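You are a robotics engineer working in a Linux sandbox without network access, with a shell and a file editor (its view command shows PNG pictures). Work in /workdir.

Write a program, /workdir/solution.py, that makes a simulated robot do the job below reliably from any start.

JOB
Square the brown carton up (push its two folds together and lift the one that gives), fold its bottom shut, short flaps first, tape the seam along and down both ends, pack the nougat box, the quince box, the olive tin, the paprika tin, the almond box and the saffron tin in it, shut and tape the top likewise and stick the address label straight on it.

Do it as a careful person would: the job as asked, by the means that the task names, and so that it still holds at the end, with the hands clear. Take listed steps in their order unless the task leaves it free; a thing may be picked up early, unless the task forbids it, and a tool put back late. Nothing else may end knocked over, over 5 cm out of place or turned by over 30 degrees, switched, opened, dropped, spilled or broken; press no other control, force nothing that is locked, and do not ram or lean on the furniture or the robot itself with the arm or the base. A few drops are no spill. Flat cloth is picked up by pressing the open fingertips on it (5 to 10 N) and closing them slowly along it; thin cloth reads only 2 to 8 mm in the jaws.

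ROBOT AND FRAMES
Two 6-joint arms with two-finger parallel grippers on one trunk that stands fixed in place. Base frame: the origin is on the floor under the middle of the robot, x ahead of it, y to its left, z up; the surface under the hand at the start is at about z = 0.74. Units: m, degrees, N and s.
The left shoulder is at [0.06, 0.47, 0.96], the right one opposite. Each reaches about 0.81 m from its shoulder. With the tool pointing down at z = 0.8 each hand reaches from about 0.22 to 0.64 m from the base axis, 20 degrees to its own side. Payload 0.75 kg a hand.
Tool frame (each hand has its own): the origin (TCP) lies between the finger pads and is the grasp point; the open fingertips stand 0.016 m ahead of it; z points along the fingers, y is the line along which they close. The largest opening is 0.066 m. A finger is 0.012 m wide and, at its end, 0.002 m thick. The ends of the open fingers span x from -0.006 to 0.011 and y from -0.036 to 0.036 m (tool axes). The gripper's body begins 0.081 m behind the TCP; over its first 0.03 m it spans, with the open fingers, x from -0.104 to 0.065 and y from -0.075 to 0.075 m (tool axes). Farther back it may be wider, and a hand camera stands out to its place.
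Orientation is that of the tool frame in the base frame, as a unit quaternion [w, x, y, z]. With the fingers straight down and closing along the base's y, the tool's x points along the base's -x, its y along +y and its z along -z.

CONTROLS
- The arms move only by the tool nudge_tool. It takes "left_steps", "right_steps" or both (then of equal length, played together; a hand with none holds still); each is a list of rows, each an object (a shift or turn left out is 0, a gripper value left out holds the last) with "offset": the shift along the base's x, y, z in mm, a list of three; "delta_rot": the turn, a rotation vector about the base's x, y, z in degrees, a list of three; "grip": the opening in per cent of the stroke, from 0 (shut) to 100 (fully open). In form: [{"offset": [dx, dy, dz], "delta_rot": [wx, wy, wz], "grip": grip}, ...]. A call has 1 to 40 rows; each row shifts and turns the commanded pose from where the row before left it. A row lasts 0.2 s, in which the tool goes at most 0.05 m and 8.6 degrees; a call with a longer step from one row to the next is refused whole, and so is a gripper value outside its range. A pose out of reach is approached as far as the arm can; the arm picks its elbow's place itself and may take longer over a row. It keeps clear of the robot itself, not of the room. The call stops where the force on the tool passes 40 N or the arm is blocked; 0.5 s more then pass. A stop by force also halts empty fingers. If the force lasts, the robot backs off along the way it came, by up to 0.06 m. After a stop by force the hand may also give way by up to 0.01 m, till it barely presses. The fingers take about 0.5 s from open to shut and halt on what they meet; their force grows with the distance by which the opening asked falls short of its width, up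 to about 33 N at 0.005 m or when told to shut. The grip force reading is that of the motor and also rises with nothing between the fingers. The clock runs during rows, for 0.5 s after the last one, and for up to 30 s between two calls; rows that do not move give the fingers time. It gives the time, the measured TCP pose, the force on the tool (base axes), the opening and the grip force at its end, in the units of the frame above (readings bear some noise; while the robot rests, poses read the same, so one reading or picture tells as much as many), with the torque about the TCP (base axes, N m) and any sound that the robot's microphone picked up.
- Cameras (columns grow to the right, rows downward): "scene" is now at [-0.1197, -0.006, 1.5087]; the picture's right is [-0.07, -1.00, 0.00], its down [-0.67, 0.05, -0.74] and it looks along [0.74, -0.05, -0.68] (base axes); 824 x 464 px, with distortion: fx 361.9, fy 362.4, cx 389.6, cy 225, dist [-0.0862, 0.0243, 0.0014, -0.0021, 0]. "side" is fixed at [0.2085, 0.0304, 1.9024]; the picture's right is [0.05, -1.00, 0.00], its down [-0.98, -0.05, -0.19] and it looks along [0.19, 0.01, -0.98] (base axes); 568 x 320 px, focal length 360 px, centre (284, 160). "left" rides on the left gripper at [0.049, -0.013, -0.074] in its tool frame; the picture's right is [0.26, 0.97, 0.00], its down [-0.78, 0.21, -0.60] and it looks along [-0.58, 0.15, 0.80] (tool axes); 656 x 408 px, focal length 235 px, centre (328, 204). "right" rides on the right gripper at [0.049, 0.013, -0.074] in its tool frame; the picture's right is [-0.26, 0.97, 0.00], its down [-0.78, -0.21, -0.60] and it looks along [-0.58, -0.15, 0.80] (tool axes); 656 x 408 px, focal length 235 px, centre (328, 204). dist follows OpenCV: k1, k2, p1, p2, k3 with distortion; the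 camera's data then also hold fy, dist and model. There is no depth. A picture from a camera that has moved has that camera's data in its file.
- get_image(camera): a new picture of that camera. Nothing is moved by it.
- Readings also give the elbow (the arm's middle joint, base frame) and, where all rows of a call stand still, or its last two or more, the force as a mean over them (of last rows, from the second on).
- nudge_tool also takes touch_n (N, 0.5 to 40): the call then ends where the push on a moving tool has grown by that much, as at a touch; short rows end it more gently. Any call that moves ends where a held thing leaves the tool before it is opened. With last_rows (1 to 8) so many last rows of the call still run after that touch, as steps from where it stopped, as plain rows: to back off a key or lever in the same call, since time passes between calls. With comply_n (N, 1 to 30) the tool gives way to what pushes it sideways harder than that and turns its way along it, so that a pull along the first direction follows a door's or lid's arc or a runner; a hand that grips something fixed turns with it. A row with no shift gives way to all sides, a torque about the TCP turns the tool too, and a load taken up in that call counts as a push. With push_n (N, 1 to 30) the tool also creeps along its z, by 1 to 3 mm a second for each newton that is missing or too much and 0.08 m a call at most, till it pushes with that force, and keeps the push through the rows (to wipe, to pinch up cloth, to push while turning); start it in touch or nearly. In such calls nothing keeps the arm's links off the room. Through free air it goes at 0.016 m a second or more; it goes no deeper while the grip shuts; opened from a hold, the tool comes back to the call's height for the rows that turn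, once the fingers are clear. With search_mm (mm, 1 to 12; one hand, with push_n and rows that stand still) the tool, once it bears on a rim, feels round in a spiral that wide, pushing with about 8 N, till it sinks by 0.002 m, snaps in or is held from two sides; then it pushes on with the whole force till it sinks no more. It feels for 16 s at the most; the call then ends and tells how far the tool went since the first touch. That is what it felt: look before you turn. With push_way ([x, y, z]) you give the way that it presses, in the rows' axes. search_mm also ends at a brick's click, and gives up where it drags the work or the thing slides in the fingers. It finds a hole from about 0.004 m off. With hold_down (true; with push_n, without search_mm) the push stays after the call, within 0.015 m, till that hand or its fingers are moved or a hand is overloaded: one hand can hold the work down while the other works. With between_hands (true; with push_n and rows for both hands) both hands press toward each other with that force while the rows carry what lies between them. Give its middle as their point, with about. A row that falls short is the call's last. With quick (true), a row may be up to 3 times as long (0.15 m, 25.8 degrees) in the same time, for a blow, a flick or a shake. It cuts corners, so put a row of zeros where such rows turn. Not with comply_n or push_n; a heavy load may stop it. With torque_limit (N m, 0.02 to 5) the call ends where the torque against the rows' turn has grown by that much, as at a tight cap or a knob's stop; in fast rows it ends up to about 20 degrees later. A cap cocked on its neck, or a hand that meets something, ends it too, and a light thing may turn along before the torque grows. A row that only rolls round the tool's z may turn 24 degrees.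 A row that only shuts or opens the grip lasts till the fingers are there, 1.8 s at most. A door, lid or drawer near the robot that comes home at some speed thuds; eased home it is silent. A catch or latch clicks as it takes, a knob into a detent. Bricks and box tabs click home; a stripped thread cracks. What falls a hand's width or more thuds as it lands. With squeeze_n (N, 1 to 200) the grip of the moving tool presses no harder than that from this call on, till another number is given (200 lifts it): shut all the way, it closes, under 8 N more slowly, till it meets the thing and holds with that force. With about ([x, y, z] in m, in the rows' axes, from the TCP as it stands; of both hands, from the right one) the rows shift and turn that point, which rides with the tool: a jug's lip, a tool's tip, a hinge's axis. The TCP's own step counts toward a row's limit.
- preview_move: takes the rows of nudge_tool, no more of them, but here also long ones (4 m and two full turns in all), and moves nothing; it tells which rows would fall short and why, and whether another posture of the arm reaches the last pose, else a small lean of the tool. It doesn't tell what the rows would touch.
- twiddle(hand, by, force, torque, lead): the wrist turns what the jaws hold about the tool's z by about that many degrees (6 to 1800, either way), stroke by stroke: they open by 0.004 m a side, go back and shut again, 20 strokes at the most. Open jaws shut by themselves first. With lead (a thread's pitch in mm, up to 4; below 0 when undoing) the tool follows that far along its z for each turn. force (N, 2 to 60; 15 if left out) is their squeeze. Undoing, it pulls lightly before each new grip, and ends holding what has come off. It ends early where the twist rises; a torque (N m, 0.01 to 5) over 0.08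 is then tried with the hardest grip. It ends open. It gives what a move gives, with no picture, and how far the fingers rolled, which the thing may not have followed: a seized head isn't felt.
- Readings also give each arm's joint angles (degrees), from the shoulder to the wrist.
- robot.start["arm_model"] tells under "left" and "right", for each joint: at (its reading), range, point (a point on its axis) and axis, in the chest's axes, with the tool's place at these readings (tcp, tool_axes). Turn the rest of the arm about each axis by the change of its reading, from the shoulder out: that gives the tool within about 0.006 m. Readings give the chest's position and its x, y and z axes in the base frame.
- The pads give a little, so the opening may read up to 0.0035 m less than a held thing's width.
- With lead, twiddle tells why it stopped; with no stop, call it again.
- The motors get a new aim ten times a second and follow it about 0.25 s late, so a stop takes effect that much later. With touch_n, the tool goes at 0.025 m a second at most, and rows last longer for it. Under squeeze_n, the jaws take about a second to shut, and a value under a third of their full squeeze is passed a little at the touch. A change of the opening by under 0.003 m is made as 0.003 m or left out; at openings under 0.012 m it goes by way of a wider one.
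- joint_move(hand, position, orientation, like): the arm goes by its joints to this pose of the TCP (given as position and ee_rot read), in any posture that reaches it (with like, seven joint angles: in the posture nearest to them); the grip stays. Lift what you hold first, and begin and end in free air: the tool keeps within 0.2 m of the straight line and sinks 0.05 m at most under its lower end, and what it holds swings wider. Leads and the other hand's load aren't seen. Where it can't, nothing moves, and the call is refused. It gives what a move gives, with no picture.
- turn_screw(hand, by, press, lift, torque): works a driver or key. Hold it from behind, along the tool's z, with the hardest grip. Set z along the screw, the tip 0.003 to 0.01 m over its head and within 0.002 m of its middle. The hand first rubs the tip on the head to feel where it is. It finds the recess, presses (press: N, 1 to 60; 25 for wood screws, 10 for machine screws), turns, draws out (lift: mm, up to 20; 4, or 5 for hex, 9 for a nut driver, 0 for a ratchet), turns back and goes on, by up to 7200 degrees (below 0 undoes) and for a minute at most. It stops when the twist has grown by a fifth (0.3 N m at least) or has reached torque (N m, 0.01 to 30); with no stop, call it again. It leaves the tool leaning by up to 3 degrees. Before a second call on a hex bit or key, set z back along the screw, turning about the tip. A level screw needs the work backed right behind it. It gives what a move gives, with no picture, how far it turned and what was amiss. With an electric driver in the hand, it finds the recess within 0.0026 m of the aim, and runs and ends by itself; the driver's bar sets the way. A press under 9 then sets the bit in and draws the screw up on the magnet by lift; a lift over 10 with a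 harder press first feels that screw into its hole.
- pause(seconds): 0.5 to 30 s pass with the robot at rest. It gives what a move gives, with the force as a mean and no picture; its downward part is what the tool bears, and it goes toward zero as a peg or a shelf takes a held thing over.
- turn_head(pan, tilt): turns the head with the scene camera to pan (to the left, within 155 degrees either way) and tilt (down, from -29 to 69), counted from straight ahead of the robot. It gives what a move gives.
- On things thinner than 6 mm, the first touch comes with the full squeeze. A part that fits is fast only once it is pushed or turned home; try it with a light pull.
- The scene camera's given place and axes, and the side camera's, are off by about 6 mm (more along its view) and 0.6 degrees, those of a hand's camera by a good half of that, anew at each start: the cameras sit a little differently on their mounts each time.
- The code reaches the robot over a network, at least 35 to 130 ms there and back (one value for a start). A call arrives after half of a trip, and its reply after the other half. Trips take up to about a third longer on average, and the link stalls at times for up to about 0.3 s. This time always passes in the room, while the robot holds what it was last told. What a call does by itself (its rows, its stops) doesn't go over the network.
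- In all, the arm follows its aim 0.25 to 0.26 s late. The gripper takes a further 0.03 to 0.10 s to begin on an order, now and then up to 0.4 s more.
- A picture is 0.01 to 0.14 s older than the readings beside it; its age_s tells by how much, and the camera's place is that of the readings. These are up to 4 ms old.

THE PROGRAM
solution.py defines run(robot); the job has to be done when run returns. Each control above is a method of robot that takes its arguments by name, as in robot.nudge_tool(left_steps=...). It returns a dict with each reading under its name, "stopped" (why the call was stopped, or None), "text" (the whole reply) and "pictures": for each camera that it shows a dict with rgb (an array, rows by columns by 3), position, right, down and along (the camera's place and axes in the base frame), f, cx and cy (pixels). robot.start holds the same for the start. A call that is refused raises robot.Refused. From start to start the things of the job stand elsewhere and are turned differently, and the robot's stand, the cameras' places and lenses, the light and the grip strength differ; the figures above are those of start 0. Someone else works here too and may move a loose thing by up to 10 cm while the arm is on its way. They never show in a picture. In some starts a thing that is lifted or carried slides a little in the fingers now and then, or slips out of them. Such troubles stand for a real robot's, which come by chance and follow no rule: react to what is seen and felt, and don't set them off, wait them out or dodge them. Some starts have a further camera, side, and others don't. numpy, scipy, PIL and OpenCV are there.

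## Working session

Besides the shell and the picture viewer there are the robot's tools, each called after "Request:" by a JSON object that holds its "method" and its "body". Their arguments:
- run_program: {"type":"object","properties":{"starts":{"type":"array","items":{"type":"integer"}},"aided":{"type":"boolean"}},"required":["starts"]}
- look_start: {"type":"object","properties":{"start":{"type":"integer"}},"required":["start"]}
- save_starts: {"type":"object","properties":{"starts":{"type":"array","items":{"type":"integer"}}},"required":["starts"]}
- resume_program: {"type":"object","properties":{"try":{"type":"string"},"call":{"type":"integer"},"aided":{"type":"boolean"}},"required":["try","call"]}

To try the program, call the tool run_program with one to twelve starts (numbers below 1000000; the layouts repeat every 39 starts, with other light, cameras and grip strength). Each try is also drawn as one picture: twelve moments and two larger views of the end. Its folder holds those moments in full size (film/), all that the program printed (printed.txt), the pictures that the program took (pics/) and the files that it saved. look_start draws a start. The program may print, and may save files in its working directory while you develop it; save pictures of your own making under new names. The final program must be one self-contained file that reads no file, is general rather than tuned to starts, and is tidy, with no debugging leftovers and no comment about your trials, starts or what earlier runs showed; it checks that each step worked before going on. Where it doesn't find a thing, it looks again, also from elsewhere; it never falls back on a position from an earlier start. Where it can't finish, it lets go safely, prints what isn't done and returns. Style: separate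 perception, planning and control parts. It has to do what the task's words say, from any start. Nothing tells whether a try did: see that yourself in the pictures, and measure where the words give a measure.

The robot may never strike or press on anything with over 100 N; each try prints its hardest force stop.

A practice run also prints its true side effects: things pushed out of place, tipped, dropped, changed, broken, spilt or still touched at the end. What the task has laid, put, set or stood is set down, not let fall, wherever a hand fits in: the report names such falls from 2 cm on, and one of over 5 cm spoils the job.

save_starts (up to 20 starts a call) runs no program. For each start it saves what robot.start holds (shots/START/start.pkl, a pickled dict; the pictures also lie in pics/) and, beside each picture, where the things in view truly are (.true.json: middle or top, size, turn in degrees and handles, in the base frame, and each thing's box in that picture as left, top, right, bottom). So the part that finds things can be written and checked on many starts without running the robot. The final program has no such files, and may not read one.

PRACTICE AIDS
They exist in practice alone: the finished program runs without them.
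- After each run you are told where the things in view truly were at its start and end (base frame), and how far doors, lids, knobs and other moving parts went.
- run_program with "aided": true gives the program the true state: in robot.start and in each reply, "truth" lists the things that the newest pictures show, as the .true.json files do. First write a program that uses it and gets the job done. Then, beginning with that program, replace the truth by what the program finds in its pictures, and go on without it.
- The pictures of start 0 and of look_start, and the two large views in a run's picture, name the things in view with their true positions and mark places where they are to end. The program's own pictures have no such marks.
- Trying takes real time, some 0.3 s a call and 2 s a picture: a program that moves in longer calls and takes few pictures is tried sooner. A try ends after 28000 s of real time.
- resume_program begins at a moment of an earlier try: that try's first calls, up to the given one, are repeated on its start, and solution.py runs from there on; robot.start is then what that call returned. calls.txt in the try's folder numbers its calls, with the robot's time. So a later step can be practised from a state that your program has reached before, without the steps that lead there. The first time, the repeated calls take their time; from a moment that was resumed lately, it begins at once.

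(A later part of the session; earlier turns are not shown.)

```bash
cd /workdir && sed -n 1,400p src/e_plan.py
```

```text
# ======================================================================================
# Planning: room to move, postures and routes
# ======================================================================================

PARK = {h: inverse(h, Pose(SHOULDER[h] + vec(0.27, 0, 0.1), DOWN)) for h in HANDS}
OTHER = {"left": "right", "right": "left"}


def block(low, high):
    return Box(Pose((vec(*low) + high) / 2, np.eye(3)), (vec(*high) - low) / 2)


PLATFORM = block((-0.3, -0.7, 0), (0.168, 0.7, 0.824))
CLEARANCE = np.array([(0, 0.05, -0.081, 0.041), (0, -0.05, -0.081, 0.041), (-0.088, 0, -0.108, 0.038),
                      (0, 0, -0.135, 0.05), (0, 0, -0.175, 0.05), (0, 0, -0.03, 0.06)])


def platform_gap(tool):
    """How much nearer the robot would let its hand come to the platform that the arms stand on."""
    return (PLATFORM.distance(tool @ CLEARANCE[:, :3]) - CLEARANCE[:, 3]).min()


class Room:
    """What the arms have to keep clear of: the parts of each thing; and where the tape gun belongs."""

    def __init__(self):
        self.gun_home = None
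        self.things = {"table": [block((-1, -2, 0), (2, 2, TABLE))], "platform": [PLATFORM],
                       "leaflet": [block((0.58, -0.25, 0), (0.9, 0.3, 0.95))]}

    def gaps(self, balls, but=()):
        """For each ball, how far it keeps from everything."""
        return np.min([part.distance(balls[:, :3]) for name, parts in self.things.items() if name not in but
                       for part in parts], axis=0) - balls[:, 3]


def between(balls, others):
    """For each ball, how far it keeps from the others."""
    apart = np.linalg.norm(balls[:, None, :3] - others[:, :3], axis=2) - others[:, 3]
    return apart.min(1) - balls[:, 3]


def raised(hand, q, height):
    """A posture like q with the hand that much higher, or as near to that as the arm comes."""
    higher = inverse(hand, forward(hand, q) + Z * height, q)
    if joint_margin(higher) > 0 and np.abs(higher - q).max() < 40 and abs(higher[4]) > 14 and higher[4] * q[4] > 0:
        return higher
    return q - vec(0, np.degrees(height / 0.4), 0, 0, 0, 0)


def route(hand, start, end, gap_at):
    """Postures that lead from start to end; gap_at tells how much room a list of postures has."""
    wanted = min(0.025, gap_at([start]) - 0.002, gap_at([end]) - 0.002)
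    home = np.r_[PARK[hand][:3], (start[3:] + end[3:]) / 2]
    home[4] = np.sign(end[4]) * max(abs(home[4]), 30)
    ways = [[raised(hand, start, a)] * (a > 0) + middle + [raised(hand, end, b)] * (b > 0) + [end]
            for middle in ([], [home])
            for a, b in ((0, 0), (0.04, 0), (0, 0.04), (0.04, 0.04), (0.1, 0), (0, 0.1), (0.1, 0.1), (0.2, 0.2))]
    best = (-1, None)
    for way in ways:
        gap = gap_at([q for a, b in zip([start] + way, way) for q in joint_path(hand, a, b)])
        if gap >= wanted:
            return way
        best = max(best, (gap, way), key=lambda item: item[0])
    if best[0] < min(wanted, 0) - 0.004:
        raise Failure(f"the {hand} arm finds no free way")
    return best[1]


def viewpoints(hand, mount, points, heights, offsets, gap_at, aside=0):
    """Postures whose hand camera has most of the points in the part of its picture that the fingers leave free."""
    sight, target, found = frame(mount.R @ vec(0, -0.42, 1), x=X), np.mean(points, axis=0), []
    for height, offset, around, roll in itertools.product(heights, offsets, range(0, 360, 60), range(0, 360, 30)):
        eye = target + aside + heading(around + roll / 6) * offset + Z * height
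        R = frame(target - eye, x=heading(roll)) @ sight.T
        q = inverse(hand, Pose(eye - R @ mount.p, R))
        if joint_margin(q) > 8 and q[4] > 20 and q[2] > 30 and abs(q[3]) < 100 and abs(q[5]) < 165 and gap_at([q]) > 0.035:
            x, y, z = ((points - eye) @ R @ mount.R).T
            found.append((((np.abs(x) < 1.25 * z) & (np.abs(y + 0.43 * z) < 0.38 * z)).sum(), q))
    return [q for count, q in found if count == max(count for count, _ in found)]


def shortest_tour(start, postures):
    tour, left = [start], list(postures)
    while left:
        tour.append(left.pop(int(np.argmin([np.abs(q - tour[-1]).max() for q in left]))))
    return tour[1:]


# A stroke is a list of stops of one tool: its pose, and the force and torque that it exerts there.

def wrench(force, lever=(0, 0, 0)):
    """A force that the tool exerts at this offset from the TCP, with its torque."""
    return np.r_[force, cross(lever, force)]


def stop(pose, force=0 * Z):
    return pose, wrench(force, pose.R[:, 2] * TIP)


def rate(hand, stroke, gap_at, flipped=False):
    """The least margin along a stroke, in degrees and millimetres alike, and its first posture."""
    q = inverse(hand, stroke[0][0])
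    postures = [flip(q) if flipped and q is not None else q]
    for pose, _ in stroke[1:]:
        postures.append(None if postures[-1] is None else inverse(hand, pose, postures[-1]))
    if postures[-1] is None:
        return -99.0, None
    joints = min(min(joint_margin(q), abs(q[4]) - 10, q[2] - 30) for q in postures)
    return min(joints, 1000 * gap_at(postures), *(1000 * platform_gap(pose) for pose, _ in stroke)), postures[0]


def best_stroke(hand, strokes, gap_at, near, flips=(False,), enough=12):
    """The margin, index and first posture of the best of these strokes; earlier ones are preferred."""
    rated = [(*rate(hand, stroke, gap_at, flipped), i) for i, stroke in enumerate(strokes) for flipped in flips]
    margin, q, i = max(rated, key=lambda r: -99 if r[1] is None else
                       min(r[0], enough) - 0.01 * np.abs(r[1] - near).max() - 3 * r[2] / len(strokes))
    return margin, i, q


def most_like(stroke, strokes):
    return min(strokes, key=lambda other: sum(np.dot(stroke[i][0].gap(other[i][0]), (500, 1)) for i in (0, -1)))


def leaning(toward, tilt):
    """The direction that points down, and by tilt toward a level direction."""
    return -Z * cosd(tilt) + toward * sind(tilt)


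def within_reach(hand, point, z):
    """z, leant away from the shoulder till the wrist is well within reach."""
    away = unit((point - SHOULDER[hand]) * (1, 1, 0))
    for _ in range(60):
        if norm(point - z * (HAND_LENGTH + TIP) - SHOULDER[hand]) < 0.575:
            break
        z = unit(z + away * 0.02)
    return z


def at_edge(point, R, x):
    """The tool's pose that has this point on the fingertips' end, so far along the tool's x."""
    return Pose(point - R @ vec(x, 0, TIP), R)


BACK_EDGE, TIP_MIDDLE, FRONT_EDGE = -0.006, 0.0025, 0.011


def part_way(carton, goal, part):
    return carton.moved(carton.numbers[:3] + (goal.numbers[:3] - carton.numbers[:3]) * part)


# ======================================================================================
# Planning: the strokes that square the carton up, stand it, fold it and turn it over
# ======================================================================================

def dragging(carton, goal):
    """Both hands press on the flat carton and take it along; they let go after stop -3."""
    strokes = {h: [] for h in HANDS}
    for hand, side in zip(HANDS, (1, -1)):
        spots = [c.middle + heading(90 + c.yaw - (carton.yaw + goal.yaw) / 2) * side * 0.09
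                 for c in (part_way(carton, goal, part) for part in np.linspace(0, 1, 5))]
        farthest = max(spots, key=lambda spot: norm(spot - SHOULDER[hand])) + Z * 0.04
        R = frame(within_reach(hand, farthest, leaning(-Y * side, 8)), y=Y)
        poses = [at_edge(spot + Z * 0.004, R, TIP_MIDDLE) for spot in spots]
        force = unit(spots[-1] - spots[0]) * 2 - Z * 6
        strokes[hand] = ([stop(poses[0] + Z * 0.06), stop(poses[0] + Z * 0.012), stop(poses[0]), stop(poses[0], -Z * 6)]
                         + [stop(pose, force) for pose in poses[1:]] + [stop(poses[-1] + Z * 0.003), stop(poses[-1] + Z * 0.06)])
    return strokes


def fold_tools(carton, corner):
    """The tools' axes for pushing on the two folds."""
    left, right = 17 + min(70, 45 * np.clip((corner - 30) / 80, 0, 2)), 20 + 25 * np.clip((corner - 30) / 60, 0, 1)
    return frame(leaning(carton.u, left), y=carton.w), frame(leaning(-carton.u, right), y=-carton.w)


def popping(carton):
    """Both hands come down beside the flat carton's folds and push; from stop 5 on the right one lifts its fold."""
    u, (left, right) = carton.u, fold_tools(carton, 0)
    low = carton.middle * (1, 1, 0) - u * 0.177 + Z * (TABLE + 0.0055)
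    strokes = {"left": [stop(at_edge(low - u * 0.01 + Z * z, left, BACK_EDGE)) for z in (0.07, 0.015, 0)],
               "right": [stop(at_edge(low + u * 0.364 + Z * (z + 0.003), right, BACK_EDGE)) for z in (0.07, 0.015, 0)]}
    for slope, force in ((0.5, 0), (0.5, 6), (2, 8), (4, 10), (6, 12), (8, 14), (10, 16), (12, 18)):
        way = u * cosd(slope) + Z * sind(slope)
        strokes["left"].append(stop(at_edge(low, left, BACK_EDGE), way * force))
        strokes["right"].append(stop(at_edge(low + way * 0.354, right, BACK_EDGE), -way * force))
    return strokes


def squeezing(carton, stops):
    """Both hands on the two sharp folds, through these stops: the corner's angle, how far they press in, how hard."""
    u, strokes = carton.u, {h: [] for h in HANDS}
    for corner, lead, force in stops:
        slope = np.interp(corner, (max(45, carton.corner), 120, 140), (0, 24, 30))
        foot = (carton.middle * (1, 1, 0) + Z * (TABLE + 0.0035)
                + u * (LENGTH / 2 - WIDTH / 2 * cosd(carton.corner) + 0.05 * (cosd(carton.corner) - cosd(corner))))
        low = foot + LENGTH * (Z * sind(slope) - u * cosd(slope))
        high = foot + WIDTH * (u * cosd(corner - slope) + Z * sind(corner - slope))
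        way, (left, right) = unit(high - low), fold_tools(carton, corner)
        strokes["left"].append(stop(at_edge(low - u * 0.003 + Z * 0.002 + way * lead, left, BACK_EDGE), way * force))
        strokes["right"].append(stop(at_edge(high + u * 0.003 - way * lead, right, BACK_EDGE), -way * force))
    return strokes


def standing_up(carton, goal):
    """Ways for the right hand to pinch the lying carton's upper near flap and tip the carton onto its far ones."""
    strokes = []
    for skew in (25, 18, 38):
        poses = []
        for part in np.linspace(0, 1, 13):
            R = rot_z(carton.yaw + (goal.yaw - carton.yaw) * part ** 2) @ rot_x(90 - 90 * part)
            pose = Pose(carton.middle + (goal.middle - carton.middle) * part, R)
            lowest = pose @ vec(0, -(WIDTH + CARD) / 2, -HEIGHT / 2 - FLAP)
            pose = pose + Z * (TABLE + 0.002 * cosd(90 * part) + 0.004 * sind(180 * part) - lowest[2])
            bend = max(0, 15 - 90 * part)
            way = vec(0, -sind(bend), -cosd(bend))
            hinge = vec(0.02, WIDTH / 2 * sind(carton.corner) + CARD / 2, HEIGHT / 2 + 0.001)
            poses.append(pose @ Pose(hinge - way * 0.043, frame(way * cosd(skew) - X * sind(skew), x=X)))
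        under, back = poses[0] - Z * 0.009, -poses[0].R[:, 2]
        strokes.append([stop(p) for p in [under + back * 0.058 + Z * 0.012, under, *poses, poses[-1] - poses[-1].R[:, 2] * 0.06]])
    return strokes


def shifting(carton, goal):
    """Ways to pinch a raised long flap and slide the carton by it."""
    strokes = []
    for skew, side, roll in itertools.product((0, 20, -20), [s for s in (LEFT, RIGHT) if carton.flaps[s] < 15], (1, -1)):
        poses = [c.flap(side, c.flaps[side]).pose @ Pose(Z * 0.021, frame(leaning(X, skew), y=roll * Y))
                 for c in (part_way(carton, goal, part) for part in np.linspace(0, 1, 9))]
        before, after = (pose - pose.R[:, 2] * 0.045 for pose in (poses[0], poses[-1]))
        strokes.append([stop(p) for p in [before, poses[0], *(p + Z * 0.002 for p in poses), after]])
    return strokes


def short_side(carton, hand):
    """The short flap that lies toward this hand's side."""
    return FAR if (carton.u[1] > 0) == (hand == "left") else NEAR


def clasping(carton, goal, hand):
    """Ways to take a corner of the carton between the open fingers and, with the other hand, slide it to the goal."""
    side, strokes = 1 if hand == "left" else -1, []
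    squeeze = 6 * (carton.stance == UPRIGHT)
    for slant, tilt in itertools.product((35, 25, 50), (65, 52)):
        corner = X * LENGTH / 2 + heading(carton.corner) * WIDTH / 2 + (0.004, 0.004, 0)
        between = (corner - vec(cosd(slant), sind(slant), 0) * 0.024) * side + Z * 0.028
        local = at_edge(between, frame(leaning(-heading(90 - slant) * side, tilt), x=-Z), BACK_EDGE)
        places = [part_way(carton, goal, part).pose for part in np.linspace(0, 1, 5)]
        before, after = ([stop(place @ (local + heading(45) * side * back + Z * up)) for back, up in
                          ((0.05, 0.03), (0.02, 0.003), (0.002, 0))] for place in (places[0], places[-1]))
        strokes.append(before + [stop(place @ local, -place.R @ unit(corner) * side * squeeze) for place in places] + after[::-1])
    return strokes


SQUARE = 90.6  # folding the flaps takes a little off the corner's angle


def truing(carton, hand, beyond):
    """Ways to take a sharp corner of the standing carton between the fingers, push it so far beyond square and let it back."""
    sharp = 1 if carton.corner < SQUARE else -1
    out = unit(carton.pose.R @ (X * LENGTH + heading(carton.corner) * WIDTH * sharp))
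    out = out * np.sign(out[1]) * (1 if hand == "left" else -1)
    near, far = (norm(X * LENGTH + heading(angle) * WIDTH) / 2 + 0.005 - 0.023 / np.tan(np.radians(angle / 2))
                 for angle in (90 + (carton.corner - 90) * sharp, 90 + (SQUARE - 90) * sharp + beyond))
    return [[stop(at_edge(carton.middle + out * reach + Z * up, frame(leaning(-out, tilt), x=-Z), BACK_EDGE))
             for reach, up in ((near + 0.045, 0.04), (near + 0.015, 0.022), (far, 0.02), (near + 0.005, 0.02), (near + 0.045, 0.04))]
            for tilt in (70, 60, 52)]


SHORT_CREASE, LONG_CREASE = 0.0028, 0.0058  # N m per degree
SHUT_ENOUGH = 82  # the long flaps jam on the edges of a short one that stands higher
RAISED = 55  # a splayed flap that is folded in so far stays about upright


def folding(carton, side, stops, axes, way=1, pressing=True):
    """Fingertips that fold a flap in (or out, with way -1) through these stops of angle and radius.

    axes gives the tool's axes from the angle and the point of touch.
    """
    hinge, stroke = carton.hinge(side), []
    ahead, stiffness = -way * hinge.R[:, 1], (LONG_CREASE if side % 2 else SHORT_CREASE) * pressing
    spring = 48 if carton.stance == UPRIGHT and side % 2 and way > 0 else 24  # a flap that was splayed springs back farther
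    for angle, radius in stops:
        along, face = Z * cosd(angle) + ahead * sind(angle), Z * sind(angle) - ahead * cosd(angle)
        point = hinge.p + Z * 0.001 + along * radius
        R = axes(angle, point)
        lean = atan2d(R[:, 2] @ ahead, -R[2, 2])
        if angle < -lean:  # then the flap's edge rides on the side of the fingers
            point, face = point + (along + R[:, 2]) * (0.07 - radius), -Z * sind(lean) - ahead * cosd(lean)
        thickness = 0.0015 + 0.0085 * abs(face @ R[:, 0]) + 0.002 * abs(face @ R[:, 1])
        moment = stiffness * np.clip(angle - way * carton.flaps[side], 0, 0.22 * max(angle, 0) + spring)
        stroke.append(stop(at_edge(point + face * thickness, R, TIP_MIDDLE), -face * moment / radius))
    return stroke


def led_in(stroke, *offsets):
    """The stroke, after stops at these offsets from its first."""
    return [stop(stroke[0][0] + offset) for offset in offsets] + stroke


def overfolding(carton, hand, more=0):
    """A short flap is folded well past shut, so that it stays near shut, and let back; the hold is at stop 8.

    One that is shut enough is pressed too, less deeply, which holds the carton against the other hand.
    """
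    side = short_side(carton, hand)
    out, more = carton.hinge(side).R[:, 1], more if carton.flaps[side] <= SHUT_ENOUGH else -10
    if carton.stance == ON_FLAPS:
        deepest, radii = 141 + more, (0.052, 0.05, 0.045, 0.035, 0.026, 0.024, 0.024 - 0.0002 * max(more, 0))

        def axes(angle, point):
            return frame(within_reach(hand, point, leaning(-out, np.interp(angle, (0, 100), (20, 5)))), x=-out)
    else:
        deepest, radii = 137 + more, (0.055, 0.055, 0.055, 0.048, 0.04, 0.04, 0.042)

        def axes(angle, point):
            if side == FAR:
                return frame(within_reach(hand, point, leaning(-carton.w, 20)), x=carton.w)
            return frame(within_reach(hand, point, leaning(-out, 22)), x=-out)

    first = min(carton.flaps[side], 85)
    angles = np.clip((first, 20, 45, 65, 90, 110, deepest), [first] + [100 if first > 50 else first] * 6, deepest)
    stops = [(a, np.interp(a, (0, 20, 45, 65, 90, 110, deepest), radii)) for a in angles]
    back = folding(carton, side, [(a, radii[4]) for a in (110, 80, 60)], axes, pressing=False)
    clear = (out * cosd(first) + Z * sind(first)) * 0.018
    return led_in(folding(carton, side, stops, axes), clear + Z * 0.04, clear) + back + [stop(back[-1][0] + Z * 0.07)]


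def splaying(carton, hand):
    """A long flap is bent outward, out of the way, and let back; the hold is at stop 10."""
    side = LEFT if hand == "left" else RIGHT
    out = carton.hinge(side).R[:, 1]

    def axes(angle, point):
        return frame(within_reach(hand, point, leaning(-out, 25)), x=carton.w)

    first = min(-carton.flaps[side], 60)
    stroke = folding(carton, side, [(a, 0.052) for a in np.linspace(first, 120, 9)], axes, -1)
    back = folding(carton, side, [(a, 0.052) for a in (105, 85, 65)], axes, -1, False)
    clear = (Z * sind(first) - out * cosd(first)) * 0.014
    return led_in(stroke, clear + Z * 0.04, clear) + back + [stop(back[-1][0] + Z * 0.06)]


def closing(carton, hand, last=90):
    """Ways to fold a long flap in; if it is not to be shut, the hand lets it back after stop -4."""
    side, strokes = LEFT if hand == "left" else RIGHT, []
    out, first = carton.hinge(side).R[:, 1], carton.flaps[side] - 2
    for skew in (0, 12, 25):
        R = frame(leaning(-out * cosd(skew) + carton.u * sind(skew), 45), x=-Z)
        stroke = folding(carton, side, [(a, 0.052) for a in np.linspace(first, last, 12)], lambda angle, point: R)
        if last < 90:
            stroke += folding(carton, side, [(last - a, 0.052) for a in (40, 80)], lambda angle, point: R, pressing=False)
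            stroke.append(stop(stroke[-1][0] + out * 0.02 - R[:, 2] * 0.04))
        clear = out * 0.02 + Z * 0.015 * (first > 20)
        back = clear - R[:, 2] * 0.035
        strokes.append(led_in(stroke, back + Z * 0.03, back, clear))
    return strokes


def on_lid(carton, back, aside, skew, tilt):
    """The left tool's pose with its fingertips on the shut flaps, so far toward the near end and to the left."""
    R = frame(leaning(carton.u * sind(skew) - carton.w * cosd(skew), tilt), x=-Z)
    return at_edge(carton.top - carton.u * back + carton.w * aside, R, FRONT_EDGE)


def flap_arc(carton, angle):
    """From a place on the shut left flap to where that is with the flap at this angle."""
    return 0.0526 * (carton.w * (1 - sind(angle)) + Z * cosd(angle))


def sprung_back(carton):
    """A long flap that was folded shut stands no farther open than this."""
    return 35 if carton.stance == ON_FLAPS else 15


def spanning(carton):
    """The left hand folds its flap shut again and holds both down, a finger on each."""
    pose, first = on_lid(carton, 0.072, 0, 35, 42), sprung_back(carton)
    force = 18 if carton.stance == ON_FLAPS else 22
    return ([stop(pose + flap_arc(carton, first) + Z * 0.02), stop(pose + flap_arc(carton, first + 3))]
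            + [stop(pose + flap_arc(carton, a), -(Z * sind(a) + carton.w * cosd(a)) * (a - first - 10) / 7.5)
               for a in np.linspace(first + 15, 90, 5)]
            + [stop(pose, -Z * (force - 3)), stop(pose, carton.u * 3 - Z * force)])


def pinning(carton):
    """The left hand holds the carton down beside the tape's way."""
    pose = on_lid(carton, 0.04, 0.053, 25, 45)
    return [stop(pose + Z * 0.012), stop(pose + Z * 0.004), stop(pose, -Z * 3), stop(pose, -Z * 15)]


def turning_over(carton, goal):
    """The open left hand rolls the carton about the shut right one, which is its other pivot."""
    start, end = carton.middle + Z * 0.002, goal.middle - Z * 0.006
    keys = ([(0, start[2], 4)] * 2 + [(0, 0.89, 4)]
            + [(a, np.interp(a, (0, 25, 90, 180), (0.905, 0.918, 0.91, 0.85)), np.interp(a, (110, 180), (4, 10)))
               for a in range(0, 181, 10)] + [(180, 0.81, 13)] + [(180, end[2], 13)] * 2)
    strokes = {h: [] for h in HANDS}
    for i, (angle, height, tilt) in enumerate(keys):
```

```bash
cd /workdir && sed -n 400,692p src/e_plan.py
```

```text
    for i, (angle, height, tilt) in enumerate(keys):
        c = part_way(carton, goal, angle / 180)
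        middle, force = vec(*c.middle[:2], height), c.w * (8 if 0 < i < len(keys) - 1 else 0)
        left = frame(-c.w, y=rot(c.w, 186 + angle) @ c.u) @ rot_y(tilt)
        strokes["left"].append(stop(at_edge(middle + c.w * 0.073, left, BACK_EDGE), -force))
        strokes["right"].append(stop(at_edge(middle - c.w * 0.073 - Z * 0.009, frame(c.w, x=-Z) @ rot_y(35), BACK_EDGE), force))
    for hand, side in zip(HANDS, (1, -1)):
        last, out = strokes[hand][-1][0], goal.w * side
        strokes[hand] = (led_in(strokes[hand], carton.w * side * 0.035 + Z * 0.01, carton.w * side * 0.012)
                         + [stop(last + out * 0.015), stop(last + out * 0.025 + Z * 0.05), stop(last + out * 0.04 + Z * 0.15)])
    return strokes


# ======================================================================================
# Planning: the strokes with the tape gun, the goods and the label
# ======================================================================================

GUN_GRIP = Pose(vec(-0.179, 0.0325, -0.004), rot_y(-42) @ DOWN)
GUN_WEIGHT, GUN_MIDDLE = 2.8, vec(-0.12, 0.049, 0)
GUN_SAG = 0.007  # how much lower it hangs than the joints tell


def gun_stop(gun, grip, force=0 * Z):
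    """The stop that has the gun at this pose, carried, and exerting this force with its roller."""
    tool = gun @ grip
    return tool, wrench(Z * GUN_WEIGHT, gun @ GUN_MIDDLE - tool.p) + wrench(force, gun.p - tool.p)


def fetching_gun(gun, grip):
    """The gun is gripped at stop 2; backward, this puts it down."""
    tool = gun @ grip
    return [stop(tool - tool.R[:, 2] * 0.06 + Z * 0.03), stop(tool - tool.R[:, 2] * 0.035), stop(tool)] + [
        gun_stop(gun + Z * height, grip) for height in (0.003, 0.02, 0.1)]


NEAR_DEPTHS = (20, 31, 42, 53, 62)

# The roller's middle along the seam and above the lid; the way it is led into an end and its push
# on the lid; the gun's pitch, and its slew, which keeps the side plate off the far edge.
TAPING = {
    "over the far end": [(-0.135, 0.03, 0, 0, 62, 5)],
    "behind the far end": [(-0.139, 0, 0, 0, 68, 8), (-0.136, -0.04, 0, 0, 75, 10)],
    "onto the far end": [(-0.125, -0.04, 1, 0, 75, 10)],
    "up the far end": [(-0.125, -0.024, 1, 0, 73, 9), (-0.123, -0.004, 1, 0, 70, 5), (-0.12, 0.011, 1, 0, 68, 2),
                       (-0.112, 0.017, 0.8, 0, 67, 1), (-0.103, 0.016, 0.5, 0, 66, 0), (-0.092, 0.01, 0, 4.5, 66, 0)],
    "to the left hand": [(-0.04, 0.01, 0, 4.5, 66, 0)],
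    "past the middle": [(0.035, 0.01, 0, 4.5, 56, 0)],
    "to the near edge": [(0.09, 0.01, 0, 4, 44, 0)],
    "round the near edge": [(0.11, 0.01, 0, 3.5, 40, 0), (0.121, 0.007, 0, 2, 38, 0), (0.127, -0.002, 0, 1, 37, 0),
                            (0.128, -0.019, 0, 0, 35, 0)],
    **{("near end", depth): [(0.121, -depth / 1000, -1, 0, 35, 0)] for depth in NEAR_DEPTHS},
    "off": [(0.135, -0.05, 0, 0, 38, 0), (0.142, -0.02, 0, 0, 42, -3), (0.14, 0.02, 0, 0, 45, -8), (0.135, 0.06, 0, 0, 48, -10)],
}


def taping(carton, grip, *legs, lead=0):
    """The gun is drawn toward the robot, handle first; at the ends it is led into the wall by lead."""
    way, stroke = -carton.u, []
    for along, above, into, down, pitch, slew in (row for leg in legs for row in TAPING[leg]):
        nose, up = -way * cosd(pitch) - Z * sind(pitch), Z * cosd(pitch) - way * sind(pitch)
        gun = Pose(carton.top + way * (along + into * lead) + Z * above, rot_z(-slew) @ np.column_stack([nose, up, cross(nose, up)]))
        stroke.append(gun_stop(gun, grip, (0.25 * way - Z) * down))
    return stroke


STOWAGE = {  # its spot, along and across the carton; where along its length it is gripped
    "nougat box": ((0.055, -0.004), 0), "quince box": ((0, -0.028), 0.012), "olive tin": ((-0.056, 0.022), -0.012),
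    "paprika tin": ((0, 0.036), -0.01), "almond box": ((0, -0.028), 0.008), "saffron tin": ((0, 0.036), -0.004),
}
EMPTY = {spot: 2 * CARD if spot[0] else CARD for spot, _ in STOWAGE.values()}  # how high the pile on each spot is


def spot_for(name, half, piles):
    """Its own spot, unless it would stand out of the carton there."""
    return min((STOWAGE[name][0], STOWAGE["nougat box"][0]), key=lambda spot: max(piles[spot] + 2 * half[2], HEIGHT - CARD))


def goods_grip(name, half):
    return at_tips(vec(STOWAGE[name][1], 0, max(half[2] - 0.022, 0.008 - half[2])), frame(leaning(-X, 12), x=X))


def goods_load(name, half):
    """Balls round one of the goods in the hand."""
    return np.array([[*(goods_grip(name, half).inverse() @ (X * side * (half[0] - half[1]))), norm(half[1:])] for side in (-1, 1)])


def picking(name, box):
    """Ways to take one of the goods; the hand looks from the first stop."""
    ways = []
    for turn in (0, 180):
        tool = box.pose @ Pose(0 * Z, rot_z(turn)) @ goods_grip(name, box.half)
        tips = tool @ (Z * TIP)
        leant = at_tips(tips, frame(within_reach("left", tips, tool.R[:, 2]), y=tool.R[:, 1]))
        ways.append((tool.gap(leant)[1], [stop(leant + Z * z) for z in (0.085, 0.034, 0, 0.03, 0.09)]))
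    return [stroke for _, stroke in sorted(ways, key=lambda way: way[0])]


def stowing(name, half, carton, piles):
    """Goods at the ends go in leaning, so that the hand clears the short flaps; they are let go at stop 3."""
    along, across = spot = spot_for(name, half, piles)
    middle = carton.middle * (1, 1, 0) + carton.u * along + carton.w * across + Z * (TABLE + piles[spot] + half[2])
    grip, place, tilt = goods_grip(name, half), Pose(middle, rot_z(carton.yaw + 90)), 17 * np.sign(along)
    rise = 0.004 + half[2] * (cosd(tilt) - 1) + half[1] * abs(sind(tilt))
    down = (place.turned(rot(carton.w, -tilt), place.p) + Z * rise) @ grip
    over = (place - carton.u * along * 0.9 + Z * (rise + 0.035)) @ grip
    top = over + Z * (0.96 - over.p[2])
    return [stop(p) for p in (top, over, down + Z * 0.012, down, down + Z * 0.02, over + Z * 0.02, top)]


def peeling(label):
    """Ways to pinch the label's free end and peel it off; it is pinched at stop 2."""
    way, strokes = label.pose.R[:, 0], []
    for skew, pitch, side in itertools.product((0, 14, -14), (35, 25, 45, 55, 65), (1, -1)):
        tool = at_tips(label.pose.p - way * 0.034, frame(leaning(rot_z(skew) @ way, 90 - pitch), y=side * Z))
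        strokes.append([stop(tool + way * ahead + Z * up) for ahead, up in
                        ((-0.02, 0.04), (-0.02, 0.001), (0, 0), (0.023, 0.057), (0.023, 0.1))])
    return strokes


LABEL_ASIDE = -0.034


def laying(carton, side, skew=0):
    """Ways to lay the label along the seam, its hanging end first; the fingers draw out after stop 5."""
    middle, way, strokes = carton.top + carton.w * LABEL_ASIDE, heading(carton.yaw + skew), []
    for pitch in (25, 34, 43):
        poses = [at_tips(middle + carton.u * (0.045 - 0.079 * cosd(a)) + Z * (0.079 * sind(a) + 0.003),
                         frame(leaning(way, 90 - pitch), y=side * Z)) for a in np.linspace(pitch + 5, 0, 4)]
        strokes.append([stop(p) for p in (poses[0] + Z * 0.07, poses[0] + Z * 0.015, *poses,
                                          poses[-1] - way * 0.04 + Z * 0.004, poses[-1] - way * 0.06 + Z * 0.06)])
    return strokes


def dabbing(carton, along):
    """The left fingertips press the label on, so far from its middle."""
    pose = on_lid(carton, -along, LABEL_ASIDE, 0, 35)
    return [stop(pose + Z * 0.04), stop(pose + Z * 0.008), stop(pose), stop(pose, -Z * 5), stop(pose + Z * 0.02)]


# ======================================================================================
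# Planning: where to work
# ======================================================================================

def rehearse(room, hand, strokes, opening=0.03, flips=(False,), but=(), load=None):
    """The margin of the best of these strokes, the carton and the other arm aside."""
    def gap_at(postures):
        balls = [arm_balls(hand, q, opening, load)[:-12] for q in postures]
        return room.gaps(np.concatenate(balls), ("carton", *but)).min()

    best = -99.0
    for stroke, flipped in itertools.product(strokes, flips):
        best = max(best, rate(hand, stroke, gap_at, flipped)[0])
        if best > 15:
            break
    return best


def carton_room(room, carton):
    """How many millimetres the carton keeps from the other things."""
    corners = np.array([part.corners() for part in carton.parts()])
    points = np.concatenate([corners, (corners + corners[:, ::-1][:, [3, 2, 1, 0, 7, 6, 5, 4]]) / 2]).reshape(-1, 3)
    return 1000 * room.gaps(np.c_[points, np.zeros(len(points))], ("carton", "table")).min()


def best_place(places, cost, margins, enough=12):
    """The place of least cost, where each of its margins that is not enough costs too."""
    best = (np.inf, None)
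    for place in sorted(places, key=cost):
        total = cost(place)
        for margin in margins(place) if total < best[0] else ():
            total += max(enough - margin, 0) ** 2 / 12
            if total >= best[0]:
                break
        best = min(best, (total, place), key=lambda item: item[0])
    return best[1]


def squaring_place(room, carton):
    """Where the flat carton is to lie so that both folds can be pushed."""
    def cost(c):
        shift = norm(c.middle - carton.middle) + abs(c.yaw - carton.yaw) / 400
        return (2 * (shift > 0) + 20 * shift + 0.25 * max(abs(c.yaw + 90) - 12, 0)
                + 100 * max(abs(c.middle[1]) - 0.05, 0) + 100 * max(abs(c.middle[0] - 0.4) - 0.025, 0))

    def margins(c):
        yield carton_room(room, c)
        pop, squeeze = popping(c), squeezing(c, [(a, 0, 0) for a in (45, 90, 135)])
        for hand in HANDS:
            yield rehearse(room, hand, [pop[hand][1:4] + squeeze[hand]], 0.066, but=("table",))
        yield 4 + rehearse(room, "right", [stroke[:3] for stroke in standing_up(c.opened(), c.opened())])
        if c is not carton:
            start = carton_room(room, carton)
            yield 12 + 2 * (min(carton_room(room, part_way(carton, c, part)) for part in (0.2, 0.4, 0.7)) - min(start, 4))

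    grid = itertools.product(np.arange(0.36, 0.47, 0.02), np.arange(-0.14, 0.17, 0.02), range(-130, -49, 10))
    return best_place([carton] + [carton.moved(numbers) for numbers in grid], cost, margins)


def folding_place(room, carton):
    """Where the carton is to stand for its short bottom flaps to be folded."""
    def cost(c):
        return (60 * abs(c.middle[1]) + 100 * abs(c.middle[0] - 0.39) + 0.2 * abs(c.yaw + 90) + 10 * norm(c.middle - carton.middle)
                - 7 * (c is carton))

    def margins(c):
        yield carton_room(room, c) - 15
        if carton.stance == LYING:
            yield rehearse(room, "right", [stroke[2::3] for stroke in standing_up(carton, c)])
        for hand in HANDS:
            yield rehearse(room, hand, [overfolding(c, hand)[::4]])

    grid = itertools.product((0.37, 0.39, 0.41), np.arange(-0.1, 0.15, 0.02), (-105, -90))
    places = [Carton(*numbers, carton.corner, ON_FLAPS, carton.flaps) for numbers in grid]
    return best_place(places + [carton] * (carton.stance == ON_FLAPS), cost, margins)


GUN_LOAD = np.c_[GUN_GRIP.inverse() @ GUN_BALLS[:, :3], GUN_BALLS[:, 3]]


def fetching_room(gun, carton):
    """How many millimetres the hand that takes the gun keeps from the shut carton."""
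    hand, parts = hand_balls(0.036), carton.with_flaps(dict.fromkeys(range(4), 90)).parts()
    return 1000 * min((part.distance(pose @ hand[:, :3]) - hand[:, 3]).min()
                      for pose, _ in fetching_gun(gun, GUN_GRIP) for part in parts)


def gun_gap(gun, other):
    """How far two places of the gun are apart, as a share of what still counts as the same place."""
    return max(norm(gun @ GUN_CENTRE - other @ GUN_CENTRE) / 0.05, gun.gap(other)[1] / 30)


def gun_place(room, gun):
    """Where the gun is to lie: a little aside, if it could not be taken from beside the standing carton."""
    def margins(g):
        yield fetching_room(g, Carton(0.355, -0.015, 28, 90, ON_FLAPS))
        yield max(fetching_room(g, Carton(0.365, -0.04, 30, 90, ON_FLAPS)) + 2, 2)
        if g is not gun:
            yield 1000 * room.gaps(np.c_[g @ GUN_BALLS[:, :3], GUN_BALLS[:, 3]], ("gun", "table")).min() - 5
            yield rehearse(room, "right", [fetching_gun(g, GUN_GRIP)], 0.036, (False, True), ("gun", "table")) + 4

    here = vec(*(gun @ GUN_CENTRE)[:2], yaw_of(gun))
    places = [lying_gun(here + (0, -aside, turn)) for aside in (0.015, 0.025, 0.033) for turn in (0, 7, 14, 20)]
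    return best_place([gun] + places, lambda g: 0 if g is gun else 5 + gun_gap(g, gun), margins)


def taping_margins(room, c):
    yield carton_room(room, c) - 10
    yield rehearse(room, "left", [spanning(c)[::7] + pinning(c)[-1:]], 0.066)
    yield rehearse(room, "right", [taping(c, GUN_GRIP - X * GUN_SAG, *TAPING)], 0.018, but=("gun",), load=GUN_LOAD)
    yield fetching_room(room.gun_home, c)
    for hand in HANDS:
        yield rehearse(room, hand, [stroke[::4] for stroke in closing(c, hand)], 0)
    if c.stance == UPRIGHT:
        yield rehearse(room, "right", [stroke[::2] for stroke in laying(c, 1)], 0.008, (True, False))


def turning_margins(room, c):
    for hand, stroke in turning_over(Carton(*c.numbers, ON_FLAPS), c).items():
        yield rehearse(room, hand, [stroke[1::4] + stroke[-4:-1]], 0.066 * (hand == "left"), (hand == "left",), ("table",)) + 5


def packing_margins(room, c):
    splayed = c.with_flaps({LEFT: -73, RIGHT: -73})
    yield carton_room(room, splayed) - 10
    for hand in HANDS:
        yield rehearse(room, hand, [overfolding(c, hand)[::4]], 0)
        yield rehearse(room, hand, [splaying(c, hand)[::5]])
        yield rehearse(room, hand, [stroke[::4] for stroke in closing(splayed, hand, RAISED)], 0)
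    yield rehearse(room, "right", [stroke[:3] for stroke in clasping(c, c, "right")], 0.048) + 5
    for name in ("nougat box", "olive tin"):
        yield rehearse(room, "left", [stowing(name, np.array(GOODS[name][0]) / 2, c, EMPTY)[:4]], 0.05)


def stations(carton):
    grid = itertools.product(np.arange(0.355, 0.45, 0.015), np.arange(-0.135, 0.1, 0.015), (22, 28, 33, 39, 46))
    return [carton.moved(numbers) for numbers in grid]


def taping_station(room, carton):
    """Where the carton is to stand to be shut and taped."""
    def cost(c):
        return 0 if c is carton else 2.5 + 20 * norm(c.middle - carton.middle) + 0.02 * abs(c.yaw - carton.yaw)

    return best_place([carton] + stations(carton), cost, lambda c: taping_margins(room, c))


def packing_station(room, carton):
    """Where the carton is to be turned over and packed."""
    def cost(c):
        return 60 * norm(c.middle[:2] - (0.38, -0.04)) + 0.15 * abs(c.yaw - 31)

    return best_place(stations(Carton(*carton.numbers, UPRIGHT)), cost,
                      lambda c: itertools.chain(turning_margins(room, c), packing_margins(room, c)))
```

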